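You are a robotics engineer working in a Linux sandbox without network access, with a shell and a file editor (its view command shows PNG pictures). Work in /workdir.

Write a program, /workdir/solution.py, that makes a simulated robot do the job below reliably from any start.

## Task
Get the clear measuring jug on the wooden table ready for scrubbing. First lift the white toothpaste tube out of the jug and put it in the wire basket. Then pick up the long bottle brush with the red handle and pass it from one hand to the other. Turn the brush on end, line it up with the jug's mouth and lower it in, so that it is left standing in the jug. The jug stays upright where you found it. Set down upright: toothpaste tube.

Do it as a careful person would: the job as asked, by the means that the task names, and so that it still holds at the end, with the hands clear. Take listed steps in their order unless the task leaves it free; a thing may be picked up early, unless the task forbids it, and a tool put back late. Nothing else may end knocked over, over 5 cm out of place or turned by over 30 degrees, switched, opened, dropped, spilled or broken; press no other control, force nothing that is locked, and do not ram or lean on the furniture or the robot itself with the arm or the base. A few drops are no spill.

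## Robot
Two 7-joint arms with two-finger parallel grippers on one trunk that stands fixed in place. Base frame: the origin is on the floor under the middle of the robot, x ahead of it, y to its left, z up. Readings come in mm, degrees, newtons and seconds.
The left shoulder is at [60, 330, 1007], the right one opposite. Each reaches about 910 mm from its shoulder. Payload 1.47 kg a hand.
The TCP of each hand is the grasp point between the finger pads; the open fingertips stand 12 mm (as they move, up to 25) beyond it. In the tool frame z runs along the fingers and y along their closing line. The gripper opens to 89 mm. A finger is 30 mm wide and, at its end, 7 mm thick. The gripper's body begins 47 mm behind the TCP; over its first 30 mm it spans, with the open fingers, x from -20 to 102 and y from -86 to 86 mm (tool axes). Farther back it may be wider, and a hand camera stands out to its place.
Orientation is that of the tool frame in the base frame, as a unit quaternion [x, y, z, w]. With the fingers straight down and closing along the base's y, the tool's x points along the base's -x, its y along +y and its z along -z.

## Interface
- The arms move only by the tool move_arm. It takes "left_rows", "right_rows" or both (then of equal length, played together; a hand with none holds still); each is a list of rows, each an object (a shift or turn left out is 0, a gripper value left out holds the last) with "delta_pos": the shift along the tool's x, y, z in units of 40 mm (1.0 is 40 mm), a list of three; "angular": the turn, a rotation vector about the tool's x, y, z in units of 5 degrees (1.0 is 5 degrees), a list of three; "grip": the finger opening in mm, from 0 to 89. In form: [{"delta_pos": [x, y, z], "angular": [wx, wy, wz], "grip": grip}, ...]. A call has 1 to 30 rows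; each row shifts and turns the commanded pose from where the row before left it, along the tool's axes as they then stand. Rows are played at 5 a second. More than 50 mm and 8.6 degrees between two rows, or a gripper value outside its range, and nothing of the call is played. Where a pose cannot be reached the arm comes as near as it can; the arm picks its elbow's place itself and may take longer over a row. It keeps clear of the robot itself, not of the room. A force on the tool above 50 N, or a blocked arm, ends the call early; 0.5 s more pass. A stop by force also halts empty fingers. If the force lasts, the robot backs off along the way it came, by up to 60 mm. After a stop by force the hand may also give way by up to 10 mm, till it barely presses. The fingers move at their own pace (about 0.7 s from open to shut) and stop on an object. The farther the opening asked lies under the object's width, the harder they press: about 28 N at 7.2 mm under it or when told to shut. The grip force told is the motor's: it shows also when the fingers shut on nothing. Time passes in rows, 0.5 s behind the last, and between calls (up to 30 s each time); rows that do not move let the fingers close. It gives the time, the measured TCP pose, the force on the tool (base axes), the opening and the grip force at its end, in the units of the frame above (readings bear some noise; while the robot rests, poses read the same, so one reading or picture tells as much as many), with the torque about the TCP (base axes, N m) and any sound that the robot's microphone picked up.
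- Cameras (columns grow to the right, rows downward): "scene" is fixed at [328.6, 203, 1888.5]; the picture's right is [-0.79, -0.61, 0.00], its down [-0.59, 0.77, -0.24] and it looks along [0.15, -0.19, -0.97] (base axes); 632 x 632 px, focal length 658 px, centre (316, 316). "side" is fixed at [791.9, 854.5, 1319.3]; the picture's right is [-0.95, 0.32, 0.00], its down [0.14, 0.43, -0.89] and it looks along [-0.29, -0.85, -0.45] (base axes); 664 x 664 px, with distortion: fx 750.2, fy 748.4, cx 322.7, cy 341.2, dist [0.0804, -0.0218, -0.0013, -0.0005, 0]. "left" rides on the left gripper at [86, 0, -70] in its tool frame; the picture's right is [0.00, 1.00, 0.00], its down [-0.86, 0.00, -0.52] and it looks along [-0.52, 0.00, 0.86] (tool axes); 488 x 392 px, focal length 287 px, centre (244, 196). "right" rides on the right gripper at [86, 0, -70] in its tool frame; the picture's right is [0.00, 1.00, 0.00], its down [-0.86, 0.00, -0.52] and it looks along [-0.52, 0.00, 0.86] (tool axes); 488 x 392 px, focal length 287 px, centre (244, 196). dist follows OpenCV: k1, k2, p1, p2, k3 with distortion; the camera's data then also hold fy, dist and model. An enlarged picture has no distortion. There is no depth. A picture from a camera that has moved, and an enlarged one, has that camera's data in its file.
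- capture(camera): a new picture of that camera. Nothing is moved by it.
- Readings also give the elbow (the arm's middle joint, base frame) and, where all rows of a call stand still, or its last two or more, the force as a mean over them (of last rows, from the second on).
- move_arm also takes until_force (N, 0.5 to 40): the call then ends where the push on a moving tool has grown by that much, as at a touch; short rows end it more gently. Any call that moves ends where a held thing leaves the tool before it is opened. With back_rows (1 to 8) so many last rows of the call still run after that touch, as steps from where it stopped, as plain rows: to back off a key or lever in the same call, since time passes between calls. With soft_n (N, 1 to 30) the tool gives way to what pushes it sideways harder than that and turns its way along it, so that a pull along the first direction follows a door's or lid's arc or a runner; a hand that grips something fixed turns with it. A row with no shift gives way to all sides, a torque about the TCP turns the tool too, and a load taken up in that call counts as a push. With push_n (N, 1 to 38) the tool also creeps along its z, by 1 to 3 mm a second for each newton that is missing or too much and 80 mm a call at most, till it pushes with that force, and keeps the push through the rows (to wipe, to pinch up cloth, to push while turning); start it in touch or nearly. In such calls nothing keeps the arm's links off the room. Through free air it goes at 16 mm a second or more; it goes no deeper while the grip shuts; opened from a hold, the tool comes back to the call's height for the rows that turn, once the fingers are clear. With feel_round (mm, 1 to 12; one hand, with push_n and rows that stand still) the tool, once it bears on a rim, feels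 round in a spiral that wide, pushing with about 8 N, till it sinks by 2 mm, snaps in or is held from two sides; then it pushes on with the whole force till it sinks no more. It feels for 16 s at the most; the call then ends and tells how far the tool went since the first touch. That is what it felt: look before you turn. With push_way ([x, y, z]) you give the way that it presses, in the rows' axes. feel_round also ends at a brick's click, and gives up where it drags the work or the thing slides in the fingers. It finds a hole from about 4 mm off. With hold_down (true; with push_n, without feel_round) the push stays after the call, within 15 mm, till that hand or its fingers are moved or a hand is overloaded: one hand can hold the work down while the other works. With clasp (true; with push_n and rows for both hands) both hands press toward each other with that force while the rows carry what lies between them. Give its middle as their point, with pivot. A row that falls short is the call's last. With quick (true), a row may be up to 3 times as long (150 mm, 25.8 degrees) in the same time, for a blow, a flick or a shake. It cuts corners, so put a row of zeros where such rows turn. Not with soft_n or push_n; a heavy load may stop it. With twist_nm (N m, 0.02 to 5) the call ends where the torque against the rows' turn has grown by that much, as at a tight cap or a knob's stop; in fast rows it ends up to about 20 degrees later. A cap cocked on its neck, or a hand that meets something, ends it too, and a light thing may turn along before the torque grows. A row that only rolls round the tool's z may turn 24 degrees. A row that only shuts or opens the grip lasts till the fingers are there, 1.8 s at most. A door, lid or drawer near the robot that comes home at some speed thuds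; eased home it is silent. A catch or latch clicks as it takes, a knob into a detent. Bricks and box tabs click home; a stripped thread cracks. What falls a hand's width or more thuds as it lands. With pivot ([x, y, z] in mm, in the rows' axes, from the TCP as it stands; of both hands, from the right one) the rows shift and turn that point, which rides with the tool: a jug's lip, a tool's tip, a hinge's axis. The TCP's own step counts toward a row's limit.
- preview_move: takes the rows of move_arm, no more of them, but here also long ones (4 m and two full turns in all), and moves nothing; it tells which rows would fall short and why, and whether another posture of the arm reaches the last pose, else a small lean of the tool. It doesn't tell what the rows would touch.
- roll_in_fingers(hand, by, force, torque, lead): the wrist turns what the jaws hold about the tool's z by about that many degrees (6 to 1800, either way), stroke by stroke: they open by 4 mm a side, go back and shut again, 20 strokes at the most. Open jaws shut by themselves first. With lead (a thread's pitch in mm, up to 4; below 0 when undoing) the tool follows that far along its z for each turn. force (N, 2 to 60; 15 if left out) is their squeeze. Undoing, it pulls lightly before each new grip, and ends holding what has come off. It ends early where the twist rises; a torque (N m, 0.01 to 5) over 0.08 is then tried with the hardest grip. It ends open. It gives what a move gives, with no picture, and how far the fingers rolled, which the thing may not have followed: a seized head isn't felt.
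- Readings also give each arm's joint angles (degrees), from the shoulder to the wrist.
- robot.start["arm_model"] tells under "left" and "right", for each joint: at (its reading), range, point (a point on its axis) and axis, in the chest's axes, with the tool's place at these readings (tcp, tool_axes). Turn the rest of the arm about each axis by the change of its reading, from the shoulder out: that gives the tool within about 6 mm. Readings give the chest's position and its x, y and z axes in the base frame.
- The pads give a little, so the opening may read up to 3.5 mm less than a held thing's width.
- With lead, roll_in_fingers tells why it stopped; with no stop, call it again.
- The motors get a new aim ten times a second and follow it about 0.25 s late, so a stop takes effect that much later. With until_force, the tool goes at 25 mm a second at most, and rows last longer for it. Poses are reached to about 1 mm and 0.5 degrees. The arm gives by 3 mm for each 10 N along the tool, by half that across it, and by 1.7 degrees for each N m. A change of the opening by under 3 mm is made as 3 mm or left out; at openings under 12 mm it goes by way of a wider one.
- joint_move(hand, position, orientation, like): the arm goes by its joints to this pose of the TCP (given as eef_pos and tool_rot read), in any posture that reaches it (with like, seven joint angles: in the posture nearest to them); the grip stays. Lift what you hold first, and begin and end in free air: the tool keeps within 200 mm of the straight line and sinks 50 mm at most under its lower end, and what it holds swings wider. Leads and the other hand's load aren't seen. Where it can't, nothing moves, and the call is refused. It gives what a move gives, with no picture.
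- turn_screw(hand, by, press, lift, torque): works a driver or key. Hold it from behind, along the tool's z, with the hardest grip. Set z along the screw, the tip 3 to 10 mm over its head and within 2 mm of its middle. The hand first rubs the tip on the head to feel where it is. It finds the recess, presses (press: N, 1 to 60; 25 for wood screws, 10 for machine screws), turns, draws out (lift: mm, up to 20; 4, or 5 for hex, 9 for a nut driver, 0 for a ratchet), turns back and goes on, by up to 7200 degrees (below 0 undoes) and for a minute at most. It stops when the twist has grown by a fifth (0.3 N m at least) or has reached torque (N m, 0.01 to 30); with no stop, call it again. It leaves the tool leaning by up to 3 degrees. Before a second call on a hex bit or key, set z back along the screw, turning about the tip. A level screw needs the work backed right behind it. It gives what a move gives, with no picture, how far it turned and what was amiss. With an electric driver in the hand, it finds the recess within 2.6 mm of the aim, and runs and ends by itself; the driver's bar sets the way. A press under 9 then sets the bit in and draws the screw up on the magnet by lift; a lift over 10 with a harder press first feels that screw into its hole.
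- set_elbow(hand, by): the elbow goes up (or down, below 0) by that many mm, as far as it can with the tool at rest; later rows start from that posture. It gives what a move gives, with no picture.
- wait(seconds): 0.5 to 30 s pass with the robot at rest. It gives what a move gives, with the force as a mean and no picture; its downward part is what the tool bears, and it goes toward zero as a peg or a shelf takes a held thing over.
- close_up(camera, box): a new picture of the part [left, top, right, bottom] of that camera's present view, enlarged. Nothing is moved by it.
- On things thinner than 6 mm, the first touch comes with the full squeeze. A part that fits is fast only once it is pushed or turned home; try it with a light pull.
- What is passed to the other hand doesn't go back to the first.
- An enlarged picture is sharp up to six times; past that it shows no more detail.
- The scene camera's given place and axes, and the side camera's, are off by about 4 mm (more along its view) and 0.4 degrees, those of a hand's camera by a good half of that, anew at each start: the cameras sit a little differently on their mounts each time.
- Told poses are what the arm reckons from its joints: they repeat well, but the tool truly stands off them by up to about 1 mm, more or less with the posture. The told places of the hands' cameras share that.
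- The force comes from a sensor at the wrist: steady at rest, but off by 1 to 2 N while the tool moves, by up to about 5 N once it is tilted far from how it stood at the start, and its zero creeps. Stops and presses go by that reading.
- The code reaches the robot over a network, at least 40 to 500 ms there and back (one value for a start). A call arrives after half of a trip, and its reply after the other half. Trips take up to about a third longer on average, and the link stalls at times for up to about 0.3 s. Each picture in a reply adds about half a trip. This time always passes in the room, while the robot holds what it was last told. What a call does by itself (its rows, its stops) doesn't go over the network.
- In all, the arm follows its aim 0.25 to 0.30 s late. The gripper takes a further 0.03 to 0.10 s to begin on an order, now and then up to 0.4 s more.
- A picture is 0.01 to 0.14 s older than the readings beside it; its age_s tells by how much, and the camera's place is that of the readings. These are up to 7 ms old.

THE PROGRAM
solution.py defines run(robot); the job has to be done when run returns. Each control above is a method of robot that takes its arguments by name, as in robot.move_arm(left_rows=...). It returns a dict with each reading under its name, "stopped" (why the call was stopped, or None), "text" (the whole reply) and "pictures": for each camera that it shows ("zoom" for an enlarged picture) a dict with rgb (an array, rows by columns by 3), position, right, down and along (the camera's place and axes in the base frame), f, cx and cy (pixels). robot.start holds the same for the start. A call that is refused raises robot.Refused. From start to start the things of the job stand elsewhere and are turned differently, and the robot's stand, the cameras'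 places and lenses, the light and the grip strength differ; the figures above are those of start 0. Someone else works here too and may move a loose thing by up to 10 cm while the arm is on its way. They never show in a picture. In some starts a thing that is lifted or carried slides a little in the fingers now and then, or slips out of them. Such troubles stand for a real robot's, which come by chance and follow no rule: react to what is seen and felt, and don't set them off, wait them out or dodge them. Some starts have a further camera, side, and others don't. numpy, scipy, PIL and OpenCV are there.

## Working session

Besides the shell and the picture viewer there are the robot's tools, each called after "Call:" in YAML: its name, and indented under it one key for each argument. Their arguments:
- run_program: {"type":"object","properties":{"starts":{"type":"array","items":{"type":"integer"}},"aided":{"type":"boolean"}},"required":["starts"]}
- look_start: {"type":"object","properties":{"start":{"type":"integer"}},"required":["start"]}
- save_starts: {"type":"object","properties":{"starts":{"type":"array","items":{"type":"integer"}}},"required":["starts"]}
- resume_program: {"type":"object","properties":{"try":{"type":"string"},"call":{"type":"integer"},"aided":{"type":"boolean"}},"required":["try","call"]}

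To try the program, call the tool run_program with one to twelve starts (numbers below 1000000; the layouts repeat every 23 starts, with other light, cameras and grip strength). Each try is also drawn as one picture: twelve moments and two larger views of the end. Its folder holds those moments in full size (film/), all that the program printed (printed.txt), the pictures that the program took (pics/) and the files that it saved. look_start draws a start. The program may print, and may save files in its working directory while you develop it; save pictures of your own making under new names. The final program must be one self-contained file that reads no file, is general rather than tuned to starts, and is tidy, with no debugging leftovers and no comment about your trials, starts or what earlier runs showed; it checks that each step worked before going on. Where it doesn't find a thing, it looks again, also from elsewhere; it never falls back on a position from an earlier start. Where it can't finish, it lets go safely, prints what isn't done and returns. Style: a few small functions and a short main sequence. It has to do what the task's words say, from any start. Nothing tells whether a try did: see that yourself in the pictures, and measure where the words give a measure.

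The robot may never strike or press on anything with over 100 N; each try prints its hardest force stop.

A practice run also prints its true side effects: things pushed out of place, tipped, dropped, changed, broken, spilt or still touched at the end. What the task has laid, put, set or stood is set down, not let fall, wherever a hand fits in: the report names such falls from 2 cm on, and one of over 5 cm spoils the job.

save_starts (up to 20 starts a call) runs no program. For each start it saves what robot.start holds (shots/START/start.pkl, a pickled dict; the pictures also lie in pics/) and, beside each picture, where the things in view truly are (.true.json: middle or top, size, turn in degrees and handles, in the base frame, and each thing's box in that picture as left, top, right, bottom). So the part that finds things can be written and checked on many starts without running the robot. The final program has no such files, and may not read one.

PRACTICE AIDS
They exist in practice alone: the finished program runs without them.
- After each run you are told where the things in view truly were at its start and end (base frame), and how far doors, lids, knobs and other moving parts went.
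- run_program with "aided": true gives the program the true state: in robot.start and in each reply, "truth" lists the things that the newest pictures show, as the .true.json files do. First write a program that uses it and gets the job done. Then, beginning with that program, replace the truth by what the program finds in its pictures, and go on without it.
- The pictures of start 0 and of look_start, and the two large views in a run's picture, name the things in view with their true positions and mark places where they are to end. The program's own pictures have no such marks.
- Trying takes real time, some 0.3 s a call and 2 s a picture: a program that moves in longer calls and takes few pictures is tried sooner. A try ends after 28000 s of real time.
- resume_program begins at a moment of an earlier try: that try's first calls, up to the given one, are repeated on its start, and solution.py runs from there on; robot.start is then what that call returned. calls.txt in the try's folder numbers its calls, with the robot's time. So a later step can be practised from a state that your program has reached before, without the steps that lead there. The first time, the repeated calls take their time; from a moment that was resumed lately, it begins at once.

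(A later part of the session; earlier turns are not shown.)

```bash
cd /workdir; ls; wc -l dev/*.py solution.py old/solution_054.py; diff old/solution_054.py solution.py
```

```text
build.sh
dev
e_1.py
e_2.py
ed.py
ev.sh
fake.py
kin.py
l2.sh
lg.sh
log.txt
lt.sh
mont.py
noroom.pkl
o_edge.png
old
pics
runs
rv.py
shots
sm.sh
solution.py
start0
t1.py
t10.py
t11.py
t12.py
t13.py
t14.py
t15.py
t16.py
t17.py
t18.py
t19.py
t2.py
t20.py
t21.py
t22.py
t23.py
t24.py
t25.py
t26.py
t3.py
t4.py
t5.py
t6.py
t7.py
t8.py
t9.py
t_c2.py
t_chain.py
t_dip.py
t_elb.py
t_gap.py
t_high.py
t_high2.py
t_land.py
t_low.py
t_low2.py
t_low3.py
t_push.py
t_reach.py
t_rise.py
t_room.py
t_room2.py
tab.py
tv.py
util.py
v
    86 dev/a_geom.py
    24 dev/arm.py
   173 dev/b_arm.py
    57 dev/base.py
   185 dev/c_see.py
   132 dev/core.py
   593 dev/d_job.py
    42 dev/e1.py
    29 dev/e2.py
   121 dev/e3.py
    28 dev/e4.py
    27 dev/e5.py
    21 dev/e6.py
   122 dev/e7.py
    28 dev/e8.py
    22 dev/tools.py
    12 dev/x1.py
    22 dev/x2.py
    16 dev/x3.py
    24 dev/x4.py
     9 dev/x5.py
    23 dev/x6.py
    10 dev/x7.py
    34 dev/x8.py
    77 dev/z_dev.py
  1037 solution.py
  1007 old/solution_054.py
  3961 total
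7c7
< from itertools import product
---
> from itertools import product, takewhile
658a659,676
> def touches(cell, arm, place, shift):
>     """Options for bringing the lowest edge of the shut fingertips to a place, with room to shift from there."""
>     for yaw, pitch, roll in product(range(0, 360, 30), (45, 60, 75), range(0, 360, 45)):
>         R = aim(yaw, pitch) @ frame(UP, heading(roll))
>         p = place - R @ (np.clip(-5 * R[2], -1, 1) * (15, 7, 24))
>         if all(room_for(cell, Pose(p + share * shift, R), UP, 0) > 0 for share in (1, 0.5)):
>             yield putting(arm, -0.3 * pitch, Pose(p, R))._replace(opening=0)
> 
> 
> def poise(cell, arm, options):
>     """Bring the shut fingers to just over the best of these poses, and give that."""
>     _, above, pose, _ = choose(cell, arm, options)
>     arm.swing(*above)
>     arm.grip(0)
>     arm.go(pose.p + 25 * UP, step=15)
>     return pose
> 
> 
763,771d780
< def presses(cell, arm, place, shift):
<     """Options for laying the lowest edge of the shut fingertips on a place, with room to shift from there."""
<     for yaw, pitch, roll in product(range(0, 360, 30), (40, 60, 75), range(0, 360, 45)):
<         R = aim(yaw, pitch) @ frame(UP, heading(roll))
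<         p = place - R @ (np.clip(-5 * R[2], -1, 1) * (15, 7, 24))
<         if room_for(cell, Pose(p + shift, R), UP, 0) > 0:
<             yield putting(arm, -0.3 * pitch, Pose(p, R))._replace(opening=0)
< 
< 
775,778c784
<     _, above, press, _ = choose(cell, arm, presses(cell, arm, along(tube, 90) + 13 * UP, shift))
<     arm.swing(*above)
<     arm.grip(0)
<     arm.go(press.p + 25 * UP, step=15)
---
>     press = poise(cell, arm, touches(cell, arm, along(tube, 90) + 13 * UP, shift))
781c787
<     arm.line(at(arm.pose().p, above.p[2]), step=15)
---
>     arm.line(at(arm.pose().p, RIM + 100), step=15)
932a939,966
> def push_nearer(cell, brush):
>     """Push a lying brush's handle toward the right arm with the back of a left finger; that hand takes no hold."""
>     arm, neck, way = cell.left, at(along(brush, -40), TABLE + 6), unit(np.cross(UP, brush.R[:, 2]))
>     way *= np.sign(way @ (cell.right.shoulder - neck))
>     handle = spine(BRUSH, brush)[5:]
>     room = lambda length: min(cell.outside(handle + length * way).min(), in_strip(cell, handle + length * way) - 40)
>     shift = way * (30 + len(list(takewhile(lambda length: room(length) > min(room(0), 35), range(10, 151, 10)))) * 10)
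>     options = (option for option in touches(cell, arm, neck - 38 * way, shift) if abs(option.pose.R[:, 1] @ way) > 0.7)
>     arm.go(*poise(cell, arm, options), step=5, until_force=4)
>     arm.line(arm.pose().p + shift, step=5, until_force=5)
>     arm.line(at(arm.pose().p, RIM + 100), step=15)
> 
> 
> def regain_brush(cell):
>     """Once passed, the brush stays with the right hand, which takes it from the jug or from the table."""
>     left, right = cell.left, cell.right
>     brush = cell.study(BRUSH, cell.seen[JUG.name].p)
>     left.park()
>     brush = brush or cell.find(BRUSH, right)
>     try:
>         lift_brush(cell, right, 210)
>     except NoRoom:
>         if tilt(brush) > 70:
>             right.park()
>             push_nearer(cell, brush)
>         raise
> 
> 
934c968
<     """Get the brush into the right hand: by way of the left, or directly once it has been passed."""
---
>     """Get the brush into the right hand, by way of the left."""
937c971
<     jug = cell.find(JUG, left)
---
>     cell.find(JUG, left)
939,943c973
<         standing = cell.study(BRUSH, jug.p)
<         left.park()
<         if not standing:
<             cell.find(BRUSH, right)
<         lift_brush(cell, right, 210)
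---
>         regain_brush(cell)
```

```bash
cd /workdir; cat dev/d_job.py
```

```text
# ---------------------------------------------------------------- looking for things

CRIMP, BRUSH_TIP, STEM, HANDLE = 150, -275, -85, 10  # heights along the tube and the brush
CRAMPED = 520  # with the hand nearer to the shoulder than this, the elbow swings out
FAR = 760  # a thing lying farther from the shoulder than this can be taken in few ways or none

# How things rest as a rule, and how the tube and the brush may rest after a fall:
# height of the origin, axes, and the leeway in height and about x, y and z.
USUAL = {TUBE.name: (FLOOR, LEVEL, (0, 0, 0, 90)), JUG.name: (TABLE, LEVEL, (0, 0, 0, 0)),
         BASKET.name: (TABLE, LEVEL, (0, 0, 0, 90)), BRUSH.name: (TABLE + 12, aim(180, 4.5), (0, 0, 0, 180))}
LYING = {TUBE.name: (TABLE + 22, aim(0, 6.5), (0, 0, 0, 180))}
LEANING = {TUBE.name: (FLOOR + 8, LEVEL, (10, 60, 98, 90)), BRUSH.name: (FLOOR + 268, LEVEL, (15, 25, 25, 0))}


def stations(*rows):
    return [Pose(np.array(p, float), aim(yaw, pitch)) for p, yaw, pitch in rows]


VIEWS = {"left": stations(((480, 260, 1200), -5, 48), ((520, 130, 1170), -15, 55), ((620, 420, 1120), -55, 35),
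                          ((450, 480, 1170), 0, 50), ((420, 220, 1080), -20, 30)),
         "right": stations(((520, -250, 1250), 5, 62), ((560, 20, 1170), 35, 50), ((480, -20, 1100), 10, 35),
                           ((430, -130, 1100), -30, 40), ((620, -170, 1200), 30, 50))}


def search(resting, near, reach):
    height, R, leeway = resting
    return Search(Pose(at(near, height), R), (*reach, *leeway), LEVEL)


def shifted(pose, twist=60):
    """Where someone may have pushed a thing."""
    return Search(pose, (130, 130, 0, 0, 0, twist), LEVEL)


class Cell:
    """The robot, and where things were last seen."""

    def __init__(self, robot):
        readings = dict(robot.start)
        self.robot, self.seen, self.handling, self.passed = robot, {}, TUBE, False
        self.glimpsed = self.doubted = None  # the newest pose found, however faint; one that a check did not bear out
        self.left = Arm(robot, "left", readings)
        self.right = Arm(robot, "right", readings, self.left)

    def spot(self, shape, cameras, *searches):
        """The pose of a thing, or None where it is not clearly seen."""
        self.glimpsed, score = spot(self.robot, shape, cameras, searches)
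        if score >= shape.needed:
            self.seen[shape.name] = self.glimpsed
            return self.glimpsed

    def look(self, shape, arm, *searches):
        """Look with a hand's camera, and if that fails with the fixed one."""
        return self.spot(shape, [arm.side], *searches) or self.spot(shape, ["scene"], *searches)

    def find(self, shape, arm):
        """Look from one viewpoint after the other: where the thing was, if it was seen, and on the whole table."""
        areas = [(self.seen[shape.name].p, (130, 130))] if shape.name in self.seen else []
        searches = [search(USUAL[shape.name], *area) for area in areas + [((650, 50), (330, 600))]]
        for view in VIEWS[arm.side]:
            arm.swing(*view)
            pose = self.look(shape, arm, *searches)
            if pose:
                return pose
        raise Trouble(f"the {shape.name} was not found")

    def watch(self, place):
        """Turn the left camera on a place and on what hangs over it."""
        self.left.grip(89)
        self.left.swing(at(place + 290 * heading(110), RIM + 240), aim(-70, -5))

    def study(self, shape, place):
        """How the tube or the brush stands or leans near a place, as both hand cameras see it."""
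        place = np.clip(at(place, TABLE), (470, min(self.seen[BASKET.name].p[1], -380), TABLE), (820, 330, TABLE))
        if shape is BRUSH:
            (distance, pitch), ways = (190, 15), [LEANING]
        else:
            near = gap(place, self.right.shoulder) < CRAMPED + 60
            (distance, pitch), ways = (-50, 70) if near else (100, 45), [USUAL, LYING, LEANING]
        yaw = self.right.bearing(place)
        self.right.swing(at(place - distance * heading(yaw), RIM + 200), aim(yaw, pitch))
        self.right.grip(72)
        self.watch(place)
        return self.spot(shape._replace(needed=shape.needed + 0.1), ["left", "right"],
                         *[search(way[shape.name], place, (170, 170)) for way in ways])

    def measure(self, arm):
        """See with the other hand's camera how the load sits in the fingers of arm."""
        tool, load = arm.pose(), arm.load
        visible = gripped(load.shape, -load.held.p @ load.held.R[:, 2])
        pose = self.spot(visible, ["left" if arm is self.right else "right"],
                         Search(arm.carried(), (35, 0, 45, 0, 25, 0), tool.R))
        if pose:
            arm.load = load._replace(held=relative(tool, pose))
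        return pose

    def outside(self, places):
        """How far each place lies outside the jug's wall and outside the basket's, seen from above."""
        jug, basket = self.seen[JUG.name], self.seen[BASKET.name]
        return np.array([np.hypot(*(places - jug.p).T[:2]) - 58,
                         np.max(np.abs((places - basket.p) @ basket.R)[:, :2] - (146, 106), 1)])

    def from_brush(self, places):
        """Distance of each place from the brush, for as long as that is to be left alone."""
        if self.handling is BRUSH:
            return np.full(len(places), np.inf)
        heights = np.arange(BRUSH_TIP, 56, 15)
        balls = along(self.seen[BRUSH.name], heights[:, None])
        return np.min(cdist(places, balls) - np.where(heights < -140, 28, 11), 1)

    def clearance(self, places):
        """Distance of each place from the walls of the jug and the basket, the room's wall and the waiting brush."""
        beside, above = np.abs(self.outside(places)).min(0), np.maximum(places[:, 2] - RIM, 0)
        walls = np.minimum(np.hypot(beside, above), places[:, 1] - min(self.seen[BASKET.name].p[1] - 160, -480))
        return np.minimum(walls, self.from_brush(places))


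# ---------------------------------------------------------------- picking up

# A way to hold a thing: the height on it, the fingers' slant toward its foot (over 90 with the camera on that
# side), their opening, and a cost.
Hold = namedtuple("Hold", "station slant opening cost")
Option = namedtuple("Option", "cost start pose opening")  # the hand comes in a line from start to pose


def hand(pose, opening):
    """The hand as balls, their centres and radii: the two fingertips first, the wrist last."""
    y = opening / 2
    side = [(0, y + 4, 18, 4), (11, y + 4, 18, 4), (-11, y + 4, 18, 4), (11, y + 4, -5, 4), (-11, y + 4, -5, 4),
            (0, y + 12, -22, 15), (0, y + 29, -50, 18), (0, 32, -60, 23), (0, 22, -95, 35)]
    balls = np.array([np.multiply(ball, (1, sign, 1, 1)) for ball in side for sign in (1, -1)] + [
        (0, 0, -150, 48), (0, 0, -210, 56), (88, 0, -78, 21), (70, 0, -97, 15), (50, 0, -110, 15), (-48, 0, -100, 22)])
    wrist = pose.p + frame(pose.R[:, 2], -UP - 0.01) @ (76, 0, -247)
    return np.vstack([pose.p + balls[:, :3] @ pose.R.T, wrist]), np.r_[balls[:, 3], 68]


def room_for(cell, pose, way, opening):
    """How clear of all walls the hand stays as it comes to a pose from that way; no wall may get between its tips."""
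    centres, radii = hand(pose, opening)
    astride = centres[0, 2] < RIM and np.any(np.prod(cell.outside(centres[:2]), 1) < 0)
    if astride or np.min(centres[:, 2] - radii) < TABLE:
        return -np.inf
    return min(np.min(cell.clearance(centres + back * unit(way)) - radii) for back in (0, 40, 80, 120))


def choose(cell, arm, options):
    """The reachable option that is best by its cost, the turn to it and the room for the hand."""
    rated = []
    for option in options:
        room = room_for(cell, option.pose, option.start.p - option.pose.p, option.opening)
        if room > -3:
            rated.append((option.cost + 0.08 * turn(arm.pose().R, option.pose.R) + 50 * np.exp(-room / 15), option))
    for _, option in sorted(rated, key=lambda pair: pair[0])[:250]:
        if arm.posture(*option.start) is not None and arm.posture(*option.pose) is not None:
            return option
    raise NoRoom(f"the {arm.side} hand finds no room to take or put the thing as it is")


def putting(arm, cost, pose):
    """The option to lower the load from above the jug's height; the elbow has most room with the hand well out."""
    above = Pose(at(pose.p, max(pose.p[2] + 188, RIM + 100)), pose.R)
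    return Option(cost + 0.3 * max(0, CRAMPED - gap(pose.p, arm.shoulder)), above, pose, 72)


def stand_off(grip):
    """How far back from a grip the hand is clear of everything on the table."""
    return np.clip((RIM + 70 - grip.p[2]) / -grip.R[2, 2], 115, 270)


def grips(thing, holds, flatness):
    """Options all round a thing, with the fingertips clear of the table; if it is flat, best by its edges."""
    for hold, roll in product(holds, range(0, 360, 15)):
        p, R = along(thing, hold.station), thing.R @ aim(roll, hold.slant)
        flat, (c, s, _) = flatness(hold.station), np.abs(heading(roll))
        opening = hold.opening - flat * (1 - c)
        extent = np.abs(R[2]) * (15, opening / 2 + 5, 24)
        if R[2, 2] < -0.1 and p[2] > TABLE + 8 + extent[1]:
            grip = backed(Pose(p, R), max(0, FLOOR + 1 + extent.sum() - p[2]) / -R[2, 2])
            cost = hold.cost + 30 * np.hypot(*R[:2, 2]) + flat * s * (1 + 2 * c)
            yield Option(cost, backed(grip, stand_off(grip)), grip, opening)


def close_in(cell, arm, shape, holds, flatness):
    """Bring the open fingers round a thing, checking on the way that it is still there; gives its pose and the
    grip's cost. Glare can hide a thing from one side, so a check is overruled by a new search that finds it there."""
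    thing = cell.seen[shape.name]
    confirmed = cell.doubted is not None and gap(cell.doubted.p, thing.p) < 15
    cost, _, grip, opening = choose(cell, arm, grips(thing, holds, flatness))
    own, cell.doubted = relative(thing, grip), None
    for move, back, twist in ((arm.swing, stand_off(grip), 60), (arm.go, 50, 0)):
        move(*backed(grip, back))
        arm.grip(opening)
        seen, score = spot(cell.robot, shape, [arm.side], [shifted(thing, twist)])
        if score > 0.4 and gap(absolute(seen, own).p, grip.p) < 15 and turn(seen.R, thing.R) < 12:
            thing, grip = seen, absolute(seen, own)
        elif not confirmed:
            arm.go(*backed(grip, stand_off(grip)))
            cell.doubted = thing
            raise Trouble(f"the {shape.name} was not seen where it had been")
    arm.go(*grip, step=5, until_force=5)
    return thing, cost


def lift(arm, shape, thing, width, height):
    """Take hold and rise straight up to a height, turning about the vertical where the reach demands it."""
    tool = arm.pose()
    poses = (Pose(at(tool.p, height), frame(UP, heading(yaw)) @ tool.R) for yaw in (0, 15, -15, 30, -30, 45, -45))
    above = next((pose for pose in poses if arm.posture(*pose) is not None), backed(tool, stand_off(tool)))
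    arm.take(shape, thing, width, (above, tool))
    arm.rise(*above)


def touches(cell, arm, place, shift):
    """Options for bringing the lowest edge of the shut fingertips to a place, with room to shift from there."""
    for yaw, pitch, roll in product(range(0, 360, 30), (45, 60, 75), range(0, 360, 45)):
        R = aim(yaw, pitch) @ frame(UP, heading(roll))
        p = place - R @ (np.clip(-5 * R[2], -1, 1) * (15, 7, 24))
        if all(room_for(cell, Pose(p + share * shift, R), UP, 0) > 0 for share in (1, 0.5)):
            yield putting(arm, -0.3 * pitch, Pose(p, R))._replace(opening=0)


def poise(cell, arm, options):
    """Bring the shut fingers to just over the best of these poses, and give that."""
    _, above, pose, _ = choose(cell, arm, options)
    arm.swing(*above)
    arm.grip(0)
    arm.go(pose.p + 25 * UP, step=15)
    return pose


def spine(shape, pose):
    """Points from end to end of the tube or the brush."""
    return along(pose, shape.middle + shape.radius * np.linspace(-0.85, 0.85, 9)[:, None])


def in_strip(cell, places):
    """How far places keep inside the clear strip of the table, from its front edge to just behind the jug."""
    behind = places[:, 0] - cell.seen[JUG.name].p[0]
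    return min(behind.min() + 300, 130 - behind.max())


def room_on_table(cell, shape, thing):
    """Free space round a thing put down there, and round the hand that is to pick it up again."""
    places = spine(shape, thing)
    room = min(cell.outside(places).min(), in_strip(cell, places), cell.from_brush(places).min())
    if tilt(thing) > 45 and room > 30:
        p, back = along(thing, 70 if shape is TUBE else STEM) + 10 * UP, UP + 0.5 * thing.R[:, 2]
        room = min(room, 25 + room_for(cell, Pose(p, frame(-back, thing.R[:, 2])), back, 58))
    return room


def table_places(cell, arm):
    """Options for putting the load on the open table: the tube upright or with its cap away, the brush across."""
    shape = arm.load.shape
    sides, taker = (range(120, 241, 20), cell.right) if shape is TUBE else ((-110, -90, -70, -50), arm)
    swerves = range(-50, 51, 25) if shape is TUBE else ()
    for place in product(range(480, 661, 30), range(20 if arm is cell.left else -340, 261, 30)):
        yaw, far = arm.bearing(place), gap(at(place, 0), taker.shoulder)
        ways = [(abs(swerve), UP, heading(yaw + swerve), 0, at(place, TABLE)) for swerve in swerves]
        ways += [(150 + 20 * lean, heading(yaw + side), lean * heading(yaw) - UP, shape.middle, at(place, TABLE + 30))
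                 for side, lean in product(sides, (0, 0.4, 0.8))]
        for cost, *way in ways:
            pose = arm.holding(*way)
            room = room_on_table(cell, shape, absolute(pose, arm.load.held))
            if room > 30 and far < FAR - 20:
                yield putting(arm, cost + 200 * np.exp(-room / 40) + 0.2 * max(0, far - 600), pose)


def let_go(cell, arm):
    """Set down whatever the arm holds, where it came from or on the open table, and take the arm out of the way."""
    with suppress(Trouble):
        if arm.holds():
            lowest = spine(arm.load.shape, arm.carried())[:, 2].min()
            arm.line(arm.pose().p + max(0, RIM + 30 - lowest) * UP)
            above, rest = arm.load.origin or choose(cell, arm, table_places(cell, arm))[1:3]
            arm.swing(*above)
            arm.go(rest.p + 50 * UP, rest.R)
    with suppress(Trouble):
        if arm.holds():
            arm.set_down(TABLE + 12)
    if arm.load:
        cell.seen[arm.load.shape.name] = arm.carried()
    with suppress(Trouble):
        arm.withdraw(backward=cell.passed)
        arm.park()


# ---------------------------------------------------------------- the tube

# A fallen tube is best held so that it can be stood on the table, else in any way that gets it to an open place.
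UPRIGHT_TUBE = [Hold(CRIMP, 35, 72, 0)]
FALLEN_TUBE = [Hold(station, slant, 72 if station > 80 else 58, cost) for heights, slants, cost in (
    ((150,), (35, 55, 80), 0), ((130,), (45, 65, 110, 135), 5),
    ((45,), (28,), 10), ((70,), (22,), 10), ((90,), (14,), 20), ((70, 95), (140,), 25),
    ((25, 45, 70, 95), (-20, -5, 12, 160, 175, 195), 100)) for station, slant in product(heights, slants)]


def find_tube(cell):
    """Study the place where the tube was last, then other parts of the table, and what is half seen from there."""
    last = cell.seen.get(TUBE.name, cell.seen[JUG.name])
    parts = RANDOM.uniform(-50, 50, (5, 2)) + [(560, -30), (700, 100), (680, -150), (580, -330), (600, 260)]
    for place in (last.p, cell.seen[BASKET.name].p, *parts):
        with suppress(Trouble):
            tube = cell.study(TUBE, place) or cell.study(TUBE, along(cell.glimpsed, TUBE.middle))
            if tube:
                return tube
    raise Trouble("the toothpaste tube was not found")


def lift_tube(cell, arm, holds):
    tube, _ = close_in(cell, arm, TUBE, holds, lambda station: -1.5 * np.subtract(*tube_section(station)))
    edgewise = holds is UPRIGHT_TUBE and abs(arm.pose().R[:, 1] @ tube.R[:, 1]) > 0.9
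    lift(arm, TUBE, tube, 49 if edgewise else 0, RIM + 42 + np.linalg.norm(arm.pose().p - tube.p))


def astray(cell, tube):
    """Whether the tube has left the jug for a place that only the left hand reaches well."""
    middle = along(tube, TUBE.middle)
    far = gap(middle, cell.right.shoulder) > max(FAR, gap(middle, cell.left.shoulder))
    return far and gap(middle, cell.seen[JUG.name].p) > 60


def way_out(cell, arm, tube):
    """The shift that gives a lying tube most room on its own side of the walls, and brings a far one nearer."""
    def merit(shift):
        places = spine(TUBE, tube) + shift
        walls, rest = (side * cell.outside(places)).min(), min(in_strip(cell, places), cell.from_brush(places).min())
        room = min(walls, rest + 30, 90)
        return room - 0.5 * max(gap(places[4], arm.shoulder), 650) - 0.1 * np.linalg.norm(shift)

    side = np.sign(cell.outside(along(tube, TUBE.middle)[None]))
    return max((length * heading(yaw) for length, yaw in product((40, 60, 80), range(0, 360, 15))), key=merit)


def draw_out(cell, arm, tube):
    """Press lightly on the flat of a lying tube and draw it to where the hand fits round it."""
    shift = way_out(cell, arm, tube)
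    press = poise(cell, arm, touches(cell, arm, along(tube, 90) + 13 * UP, shift))
    if arm.line(press.p - 12 * UP, step=4, until_force=2):
        arm.line(arm.pose().p + shift, step=6, push_n=6, push_way=(-press.R[2]).tolist())
    arm.line(at(arm.pose().p, RIM + 100), step=15)


def put_in_the_open(cell, arm, tube):
    """Move the tube to the open table; one that lies where no grip fits is only drawn out, for a start."""
    try:
        lift_tube(cell, arm, FALLEN_TUBE)
    except NoRoom:
        if tilt(tube) < 70:
            raise
        draw_out(cell, arm, tube)
    else:
        arm.load = arm.load._replace(origin=None)
        let_go(cell, arm)


def fetch_tube(cell):
    """Lift the standing tube by its crimp; one that has fallen is first stood up on the open table."""
    arm = cell.right
    for _ in range(6):
        tube = find_tube(cell)
        if astray(cell, tube):
            arm.park()
            put_in_the_open(cell, cell.left, tube)
        elif tilt(tube) > 8:
            put_in_the_open(cell, arm, tube)
        else:
            break
    else:
        raise Trouble("the fallen tube could not be stood up")
    cell.seen[TUBE.name] = Pose(at(tube.p, FLOOR), frame(UP, tube.R[:, 0]))
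    lift_tube(cell, arm, UPRIGHT_TUBE)
    if cell.measure(arm) and np.linalg.norm(arm.load.held.p) > CRIMP + 25:
        raise Trouble("the tube has slid down in the fingers")


def basket_places(arm, basket):
    """Options for standing the tube near the basket's middle."""
    for x, y, swerve in product(range(-60, 61, 15), range(-45, 46, 15), range(-30, 31, 15)):
        place = at(basket.p + basket.R @ (x, y, 0), FLOOR)
        pose = arm.holding(UP, heading(arm.bearing(place) + swerve), 0, place)
        yield putting(arm, 0.3 * gap(place, basket.p) + abs(swerve), pose)


def set_tube_in_basket(cell):
    arm = cell.right
    for _ in range(4):
        aimed = cell.seen[BASKET.name]
        arm.swing(*choose(cell, arm, basket_places(arm, aimed)).start)
        cell.watch(aimed.p)
        basket = cell.spot(BASKET, ["left", "right"], Search(aimed, (6, 6, 0, 0, 0, 2), LEVEL), shifted(aimed))
        cell.measure(arm)
        if basket and gap(basket.p, aimed.p) < 20 and tilt(arm.carried()) < 5:
            break
    else:
        raise Trouble("the tube could not be lined up over the basket")
    bottom = arm.pose().p[2] - along(arm.carried(), 0)[2] + FLOOR
    if not arm.set_down(bottom - 25) or arm.pose().p[2] > bottom + 20:
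        raise Trouble("the tube did not come to rest on the basket's floor")
    cell.seen[TUBE.name] = arm.carried()
    arm.withdraw()


def move_tube(cell):
    cell.find(JUG, cell.left)
    cell.find(BRUSH, cell.left)
    cell.left.park()
    cell.find(BASKET, cell.right)
    fetch_tube(cell)
    set_tube_in_basket(cell)
    tube = find_tube(cell)
    if tilt(tube) > 10 or np.any(np.abs(relative(cell.seen[BASKET.name], tube).p[:2]) > (130, 90)):
        raise Trouble("the tube is not standing upright in the basket")


# ---------------------------------------------------------------- the brush

BRUSH_HOLDS = {"left": [Hold(STEM, slant, 34, 0) for slant in (-20, 185, 200)],
               "right": [Hold(HANDLE, 15, 45, 0), Hold(HANDLE, 30, 45, 0), Hold(STEM, 25, 22, 15)]}
MAKESHIFT = [Hold(station, slant, 45 if station == HANDLE else 30, 200)
             for station, slant in product((STEM, HANDLE), (-45, -25, 0, 45, 135, 160, 180, 205, 225))]
LOW, HIGH = TABLE + 105, RIM + 90  # heights for carrying the brush: just over the table, and over everything on it
TURNING = np.array([680.0, 0.0, 1222.0])


def lift_brush(cell, arm, rise):
    """Lift the brush; one that lies so that only a makeshift grip fits is to be laid in an open place first."""
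    brush, cost = close_in(cell, arm, BRUSH, BRUSH_HOLDS[arm.side] + MAKESHIFT, lambda station: 0)
    lift(arm, BRUSH, brush, 0, arm.pose().p[2] + rise)
    arm.load = arm.load._replace(origin=None)
    if cost >= MAKESHIFT[0].cost:
        raise Trouble("the brush has to be laid down and taken anew")


def raised(pose):
    return Pose(at(pose.p, HIGH), pose.R)


def receiving(brush):
    """Pose of the right hand round the handle of a level brush."""
    axis = brush.R[:, 2]
    return Pose(along(brush, HANDLE), frame(np.cross(UP, axis) - 0.3 * axis - 0.48 * UP, axis))


def meeting(cell):
    """Where the left hand offers the brush: straight down, low, well in from the table's edge and in easy reach."""
    left, right, jug = cell.left, cell.right, cell.seen[JUG.name].p
    for x, y, yaw in product((-165, -195, -135), (170, 205, 240, 280), (-70, -55, -85)):
        offer = left.holding(heading(yaw), -UP, STEM, at(jug + (x, y, 0), LOW))
        grip = receiving(absolute(offer, left.load.held))
        poses = (left, backed(offer, 15)), (right, backed(grip, -40)), (right, raised(grip))  # with reach to spare
        if room_for(cell, grip, -grip.R[:, 2], 55) > 30 and all(arm.posture(*pose) is not None for arm, pose in poses):
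            return offer
    raise Trouble("the hands find no place to meet")


def free_way(cell, arm, route):
    """Whether the brush stays clear of the table, of all walls and of the things at the back along a route."""
    stops = [arm.read("joint angles")] + [arm.posture(*pose) for pose in route]
    if any(q is None for q in stops):
        return False
    tools = [arm.forward(q)[0] for q in np.vstack(np.linspace(stops[:-1], stops[1:], 25))]
    places = np.vstack([spine(BRUSH, absolute(tool, arm.load.held)) for tool in tools])
    beyond = places[:, 0].max() - cell.seen[JUG.name].p[0]
    return cell.clearance(places).min() > 42 and places[:, 2].min() > TABLE + 50 and beyond < 170


def carry_brush(cell, arm, goal):
    """Take the brush to a pose: low, directly or turning it well away from the jug, and only otherwise over the jug."""
    tool, aside = arm.pose(), at(cell.seen[JUG.name].p + (-140, 290, 0), LOW)
    turned = arm.holding(absolute(goal, arm.load.held).R[:, 2], -UP, STEM, aside)
    low = [goal], [turned, goal], [Pose(aside, tool.R), turned, goal]
    for pose in next((route for route in low if free_way(cell, arm, route)), [raised(tool), raised(turned), goal]):
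        arm.swing(*pose)


def pass_brush(cell):
    left, right = cell.left, cell.right
    carry_brush(cell, left, meeting(cell))
    right.grip(55)
    right.swing(*backed(receiving(left.carried()), 110))
    brush = cell.measure(left)
    if not brush:
        raise Trouble("the brush was not seen in the left hand")
    grip = receiving(brush)
    right.go(*backed(grip, 50))
    right.go(*backed(grip, 2), step=12)
    right.take(BRUSH, brush, 0)
    cell.passed = True
    left.withdraw(LOW + 75)


def push_nearer(cell, brush):
    """Push a lying brush's handle toward the right arm with the back of a left finger; that hand takes no hold."""
    arm, neck, way = cell.left, at(along(brush, -40), TABLE + 6), unit(np.cross(UP, brush.R[:, 2]))
    way *= np.sign(way @ (cell.right.shoulder - neck))
    handle = spine(BRUSH, brush)[5:]
    room = lambda length: min(cell.outside(handle + length * way).min(), in_strip(cell, handle + length * way) - 40)
    shift = way * (30 + len(list(takewhile(lambda length: room(length) > min(room(0), 35), range(10, 151, 10)))) * 10)
    options = (option for option in touches(cell, arm, neck - 38 * way, shift) if abs(option.pose.R[:, 1] @ way) > 0.7)
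    arm.go(*poise(cell, arm, options), step=5, until_force=4)
    arm.line(arm.pose().p + shift, step=5, until_force=5)
    arm.line(at(arm.pose().p, RIM + 100), step=15)


def regain_brush(cell):
    """Once passed, the brush stays with the right hand, which takes it from the jug or from the table."""
    left, right = cell.left, cell.right
    brush = cell.study(BRUSH, cell.seen[JUG.name].p)
    left.park()
    brush = brush or cell.find(BRUSH, right)
    try:
        lift_brush(cell, right, 210)
    except NoRoom:
        if tilt(brush) > 70:
            right.park()
            push_nearer(cell, brush)
        raise


def fetch_brush(cell):
    """Get the brush into the right hand, by way of the left."""
    left, right = cell.left, cell.right
    right.park()
    cell.find(JUG, left)
    if cell.passed:
        regain_brush(cell)
    else:
        cell.find(BRUSH, left)
        lift_brush(cell, left, 75)
        pass_brush(cell)
        left.park()
        right.go(*raised(right.pose()))


def turn_on_end(arm):
    """Raise the level brush high above the table and roll it bristles down."""
    yaw = arm.bearing(TURNING)
    if tilt(arm.carried()) > 40:
        arm.swing(TURNING, frame(heading(yaw), heading(yaw - 90)))
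        arm.swing(TURNING, frame(heading(yaw), UP))


def in_jug(cell, brush, within):
    return brush and max(gap(along(brush, s), cell.seen[JUG.name].p) for s in (-150, BRUSH_TIP)) < within


def lower_brush(cell):
    """Line the brush up with the jug's mouth and lower it to the floor; tells whether it got there."""
    arm, jug = cell.right, cell.seen[JUG.name]
    arm.go(*arm.holding(UP, heading(arm.bearing(jug.p)), BRUSH_TIP, at(jug.p, RIM + 30)), step=20)
    cell.watch(jug.p)
    if not (cell.look(JUG, cell.left, shifted(jug)) and in_jug(cell, cell.measure(arm), 8)):
        return False
    bottom = arm.pose().p[2] - along(arm.carried(), BRUSH_TIP)[2] + FLOOR
    return arm.set_down(bottom - 20) and arm.pose().p[2] < bottom + 40


def move_brush(cell):
    cell.handling = BRUSH
    fetch_brush(cell)
    turn_on_end(cell.right)
    if not any(lower_brush(cell) for _ in range(6)):
        raise Trouble("the brush could not be lowered into the jug")
    cell.right.withdraw(backward=True)
    if not any(in_jug(cell, cell.study(BRUSH, cell.seen[JUG.name].p), 55) for _ in range(2)):
        raise Trouble("the brush was not seen standing in the jug")


# ---------------------------------------------------------------- the job

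def attempt(cell, step, tries=20):
    for _ in range(tries):
        try:
            step(cell)
            return True
        except (Trouble, cell.robot.Refused) as trouble:
            print(f"{step.__name__}: {trouble}")
            for arm in sorted((cell.right, cell.left), key=Arm.holds):
                let_go(cell, arm)
    return False


def run(robot):
    cell = Cell(robot)
    if not attempt(cell, move_tube):
        print("Not done: the tube is not standing in the basket, and the brush is not in the jug.")
    elif not attempt(cell, move_brush):
        print("Not done: the brush is not standing in the jug.")
    else:
        print("Done.")
```

```bash
cd /workdir; cat dev/a_geom.py dev/b_arm.py
```

```text
"""Stand the toothpaste tube in the basket, then pass the brush over and stand it in the jug.

Lengths are in mm and angles in degrees, in the robot's base frame unless a name or note says otherwise.
"""
from collections import namedtuple
from contextlib import suppress
from itertools import product, takewhile

import cv2
import numpy as np
from scipy.optimize import least_squares
from scipy.spatial.distance import cdist
from scipy.spatial.transform import Rotation

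UP, LEVEL = np.array([0.0, 0.0, 1.0]), np.eye(3)
TABLE = 750.0
FLOOR, RIM = TABLE + 4, TABLE + 150  # of the jug and the basket

Pose = namedtuple("Pose", "p R")


class Trouble(Exception):
    """A step did not work."""


class NoRoom(Trouble):
    """No pose for the hand is both clear and in reach."""


# ---------------------------------------------------------------- geometry

def unit(v):
    return v / np.linalg.norm(v, axis=-1, keepdims=True)


def heading(yaw):
    return np.array([np.cos(np.radians(yaw)), np.sin(np.radians(yaw)), 0.0])


def at(p, z):
    return np.array([p[0], p[1], z], float)


def gap(a, b):
    """Distance seen from above."""
    return np.hypot(*(a - b)[:2])


def frame(z, x):
    """Axes with z as given and x as near to the given x as it can be."""
    z = unit(z)
    x = unit(x - (x @ z) * z)
    return np.column_stack([x, np.cross(z, x), z])


def aim(yaw, pitch):
    """Tool axes pointing along yaw and pitch degrees below level; the camera is on top up to a pitch of 90."""
    ahead, c, s = heading(yaw), np.cos(np.radians(pitch)), np.sin(np.radians(pitch))
    return frame(c * ahead - s * UP, s * ahead + c * UP)


def turn(A, B):
    """Angle between two sets of axes."""
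    return np.degrees(np.arccos(np.clip((np.sum(A * B) - 1) / 2, -1, 1)))


def tilt(pose):
    return np.degrees(np.arccos(np.clip(pose.R[2, 2], -1, 1)))


def along(pose, distance):
    """The point that far along a pose's z axis."""
    return pose.p + distance * pose.R[:, 2]


def backed(pose, distance):
    return Pose(along(pose, -distance), pose.R)


def relative(base, pose):
    return Pose(base.R.T @ (pose.p - base.p), base.R.T @ pose.R)


def absolute(base, pose):
    return Pose(base.p + base.R @ pose.p, base.R @ pose.R)


# ---------------------------------------------------------------- arms

# held: the thing's pose in the tool frame; least: the opening under which it is gone;
# origin: the tool poses above and at the place it was lifted from, if it was lifted.
Load = namedtuple("Load", "shape held least origin")

PARKED = {"left": Pose(np.array([430.0, 470.0, 1200.0]), aim(-20, 50)),
          "right": Pose(np.array([560.0, -200.0, 1150.0]), aim(15, 45))}


class Arm:
    def __init__(self, robot, side, readings, yielding=None):
        """yielding: the arm on this one's left, which makes way for it when empty."""
        self.robot, self.side, self.readings, self.yielding, self.load = robot, side, readings, yielding, None
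        model, chest = robot.start["arm_model"][side], np.array(robot.start["chest position"])
        self.home, self.limits = np.array(model["at"]), np.array(model["range"])
        self.points, self.axes = np.array(model["point"]) + chest, unit(np.array(model["axis"]))
        self.tool = Pose(np.array(model["tcp"]) + chest, frame(*np.array(model["tool_axes"])[[2, 0]]))
        self.shoulder = self.points[0]

    def read(self, name):
        return np.array(self.readings[f"{self.side}_{name}"], float)

    def pose(self):
        return Pose(self.read("eef_pos"), Rotation.from_quat(self.read("tool_rot")).as_matrix())

    def bearing(self, p):
        return np.degrees(np.arctan2(p[1] - self.shoulder[1], p[0] - self.shoulder[0]))

    def forward(self, q):
        """Tool pose at joint angles q, and how far the right elbow then stands out toward the wall."""
        R, t, joints = np.eye(3), np.zeros(3), []
        steps = Rotation.from_rotvec(self.axes * np.radians(q - self.home)[:, None]).as_matrix()
        for point, axis, step in zip(self.points, self.axes, steps):
            joints.append((R @ point + t, R @ axis))
            R, t = R @ step, R @ (point - step @ point) + t
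        elbow, hinge = joints[3]
        out = (self.shoulder - elbow)[1] + 90 * abs(hinge[1]) + 50 if self.side == "right" else 0.0
        return Pose(R @ self.tool.p + t, R @ self.tool.R), out

    def posture(self, p, R):
        """Joint angles for a pose, with the elbow up and tucked in and no joint flipped; None if it is out of reach."""
        near = self.read("joint angles")
        low, high = self.limits[:, 0] + 8, self.limits[:, 1] - 8
        low[2:], high[[4, 6]] = (-75 if self.side == "right" else -115, 35, -115, -75, -150), (115, 150)

        def misfit(q):
            tool, out = self.forward(q)
            spin = Rotation.from_matrix(tool.R @ R.T).as_rotvec()
            return np.r_[tool.p - p, 250 * spin, 0.1 * max(0, out - 140), 0.03 * q[2], 0.03 * q[4], 0.01 * (q - near)]

        swing = -np.sign(self.shoulder[1]) * self.bearing(p - 200 * R[:, 2])
        seeds = [near] + [[swing, 0, 0, 100, 0, 50, roll] for roll in (-120, 0, 120)]
        best = min((least_squares(misfit, np.clip(seed, low, high), bounds=(low, high), max_nfev=40, ftol=1e-4)
                    for seed in seeds), key=lambda result: result.cost)
        return best.x if np.linalg.norm(best.fun[:6]) < 2 and self.forward(best.x)[1] < 165 else None

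    def call(self, control, **args):
        self.readings.update(getattr(self.robot, control)(**args))
        if self.load and not self.holds():
            raise Trouble(f"the {self.load.shape.name} slipped out of the {self.side} hand")
        if "blocked" in (self.readings["stopped"] or ""):
            raise Trouble(self.readings["stopped"])
        return self.readings["stopped"]

    def swing(self, p, R):
        """Move through free air to a pose, into a good posture for it."""
        if np.linalg.norm(self.pose().p - p) < 5 and turn(self.pose().R, R) < 2:
            return
        q = self.posture(p, R)
        if q is None:
            raise Trouble(f"the {self.side} hand cannot reach {np.round(p)}")
        other = self.yielding
        if other and not other.load and other.pose().p[1] < max(p[1], p[1] - 200 * R[1, 2]) + 190:
            other.park()
        self.by_joints(p, R, q)

    def by_joints(self, p, R, q, splits=3):
        """Move to a pose in the posture q. A way that is refused, or on which a load would sag, is gone in halves."""
        middle = (self.read("joint angles") + q) / 2
        way, heights = self.forward(middle)[0], sorted((p[2], self.pose().p[2]))
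        if not (splits and self.load and way.p[2] < heights[0] - 12):
            with suppress(self.robot.Refused):
                if self.call("joint_move", hand=self.side, position=p.tolist(), like=q.tolist(),
                             orientation=Rotation.from_matrix(R).as_quat().tolist()):
                    raise Trouble(self.readings["stopped"])
                return
        if not splits:
            return self.go(p, R)
        self.by_joints(at(way.p, np.clip(way.p[2], *heights)), way.R, middle, splits - 1)
        self.by_joints(p, R, q, splits - 1)

    def park(self):
        self.swing(*PARKED[self.side])

    def line(self, p, R=None, step=25.0, **guards):
        """Move in a line, step mm to a row; tells why it was stopped, if it was."""
        start = self.pose()
        spin = np.zeros(3) if R is None else Rotation.from_matrix(start.R.T @ R).as_rotvec()
        n = int(max(np.linalg.norm(p - start.p) / step, np.degrees(np.linalg.norm(spin)) / 6)) + 1
        shift = start.R.T @ (p - start.p) / n
        rows = [{"delta_pos": (Rotation.from_rotvec(-spin * i / n).apply(shift) / 40).tolist(),
                 "angular": (np.degrees(spin) / n / 5).tolist()} for i in range(n)]
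        for i in range(0, n, 30):
            stopped = self.call("move_arm", **{f"{self.side}_rows": rows[i:i + 30]}, **guards)
            if stopped:
                return stopped

    def go(self, p, R=None, step=25.0, slack=12, **guards):
        """A line that has to arrive."""
        stopped = self.line(p, R, step, **guards)
        if np.linalg.norm(self.pose().p - p) > (6 if stopped else slack):
            raise Trouble(stopped or f"the {self.side} hand fell short of {np.round(p)}")

    def rise(self, p, R):
        """Go up to a pose. Rows let the elbow swing out where a bent-back wrist comes straight, so there the
        joints lead, if their way is nearly a line."""
        now, q = self.read("joint angles"), self.posture(p, R)
        if q is not None and now[5] < -10 < q[5] and gap(self.forward((now + q) / 2)[0].p, p) < 22:
            self.go(self.pose().p + 25 * UP)
            self.by_joints(p, R, q)
        else:
            self.go(p, R, step=20, slack=25)

    def grip(self, width):
        if abs(self.read("opening") - width) > 3:
            self.call("move_arm", **{f"{self.side}_rows": [{"grip": float(width)}]})

    def take(self, shape, pose, width, origin=None):
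        """Close toward width on a thing, which the flat pads draw into the plane between them."""
        least, opened = width + 2, self.read("opening")
        self.grip(width)
        if not least < self.read("opening") < opened - 6:
            raise Trouble(f"the {self.side} hand did not get hold of the {shape.name}")
        held, flat = relative(self.pose(), pose), np.array([1, 0, 1])
        self.load = Load(shape, Pose(held.p * flat, frame(held.R[:, 2] * flat, held.R[:, 0])), least, origin)

    def holds(self):
        return self.load is not None and self.read("opening") > self.load.least

    def carried(self):
        return absolute(self.pose(), self.load.held)

    def holding(self, axis, ahead, station, place):
        """Tool pose that points toward ahead and has the load along axis, with its point at station in place."""
        held = self.load.held
        R = frame(axis, ahead) @ frame(held.R[:, 2], UP).T
        return Pose(place - R @ along(held, station), R)

    def weight(self):
        self.call("wait", seconds=0.5)
        return -self.read("ft_force")[2]

    def set_down(self, lowest):
        """Lower the load till something bears it; tells whether that happened above the height lowest."""
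        hanging = self.weight()
        for _ in range(4):
            touched = self.line(at(self.pose().p, lowest), step=4, until_force=2)
            if not touched or self.weight() < hanging - 0.5:
                break
        return bool(touched)

    def withdraw(self, height=RIM + 100, backward=False):
        """Open the fingers and take them away: straight up from among the things on the table, or, higher up,
        backward from the handle of a standing brush."""
        self.load, tool, opening = None, self.pose(), self.read("opening")
        self.grip(np.clip(72, opening, opening + 45))
        if tool.p[2] < RIM + 80:
            self.line(at(tool.p, height), step=15)
        elif backward:
            self.line(along(tool, -70), step=15)
```

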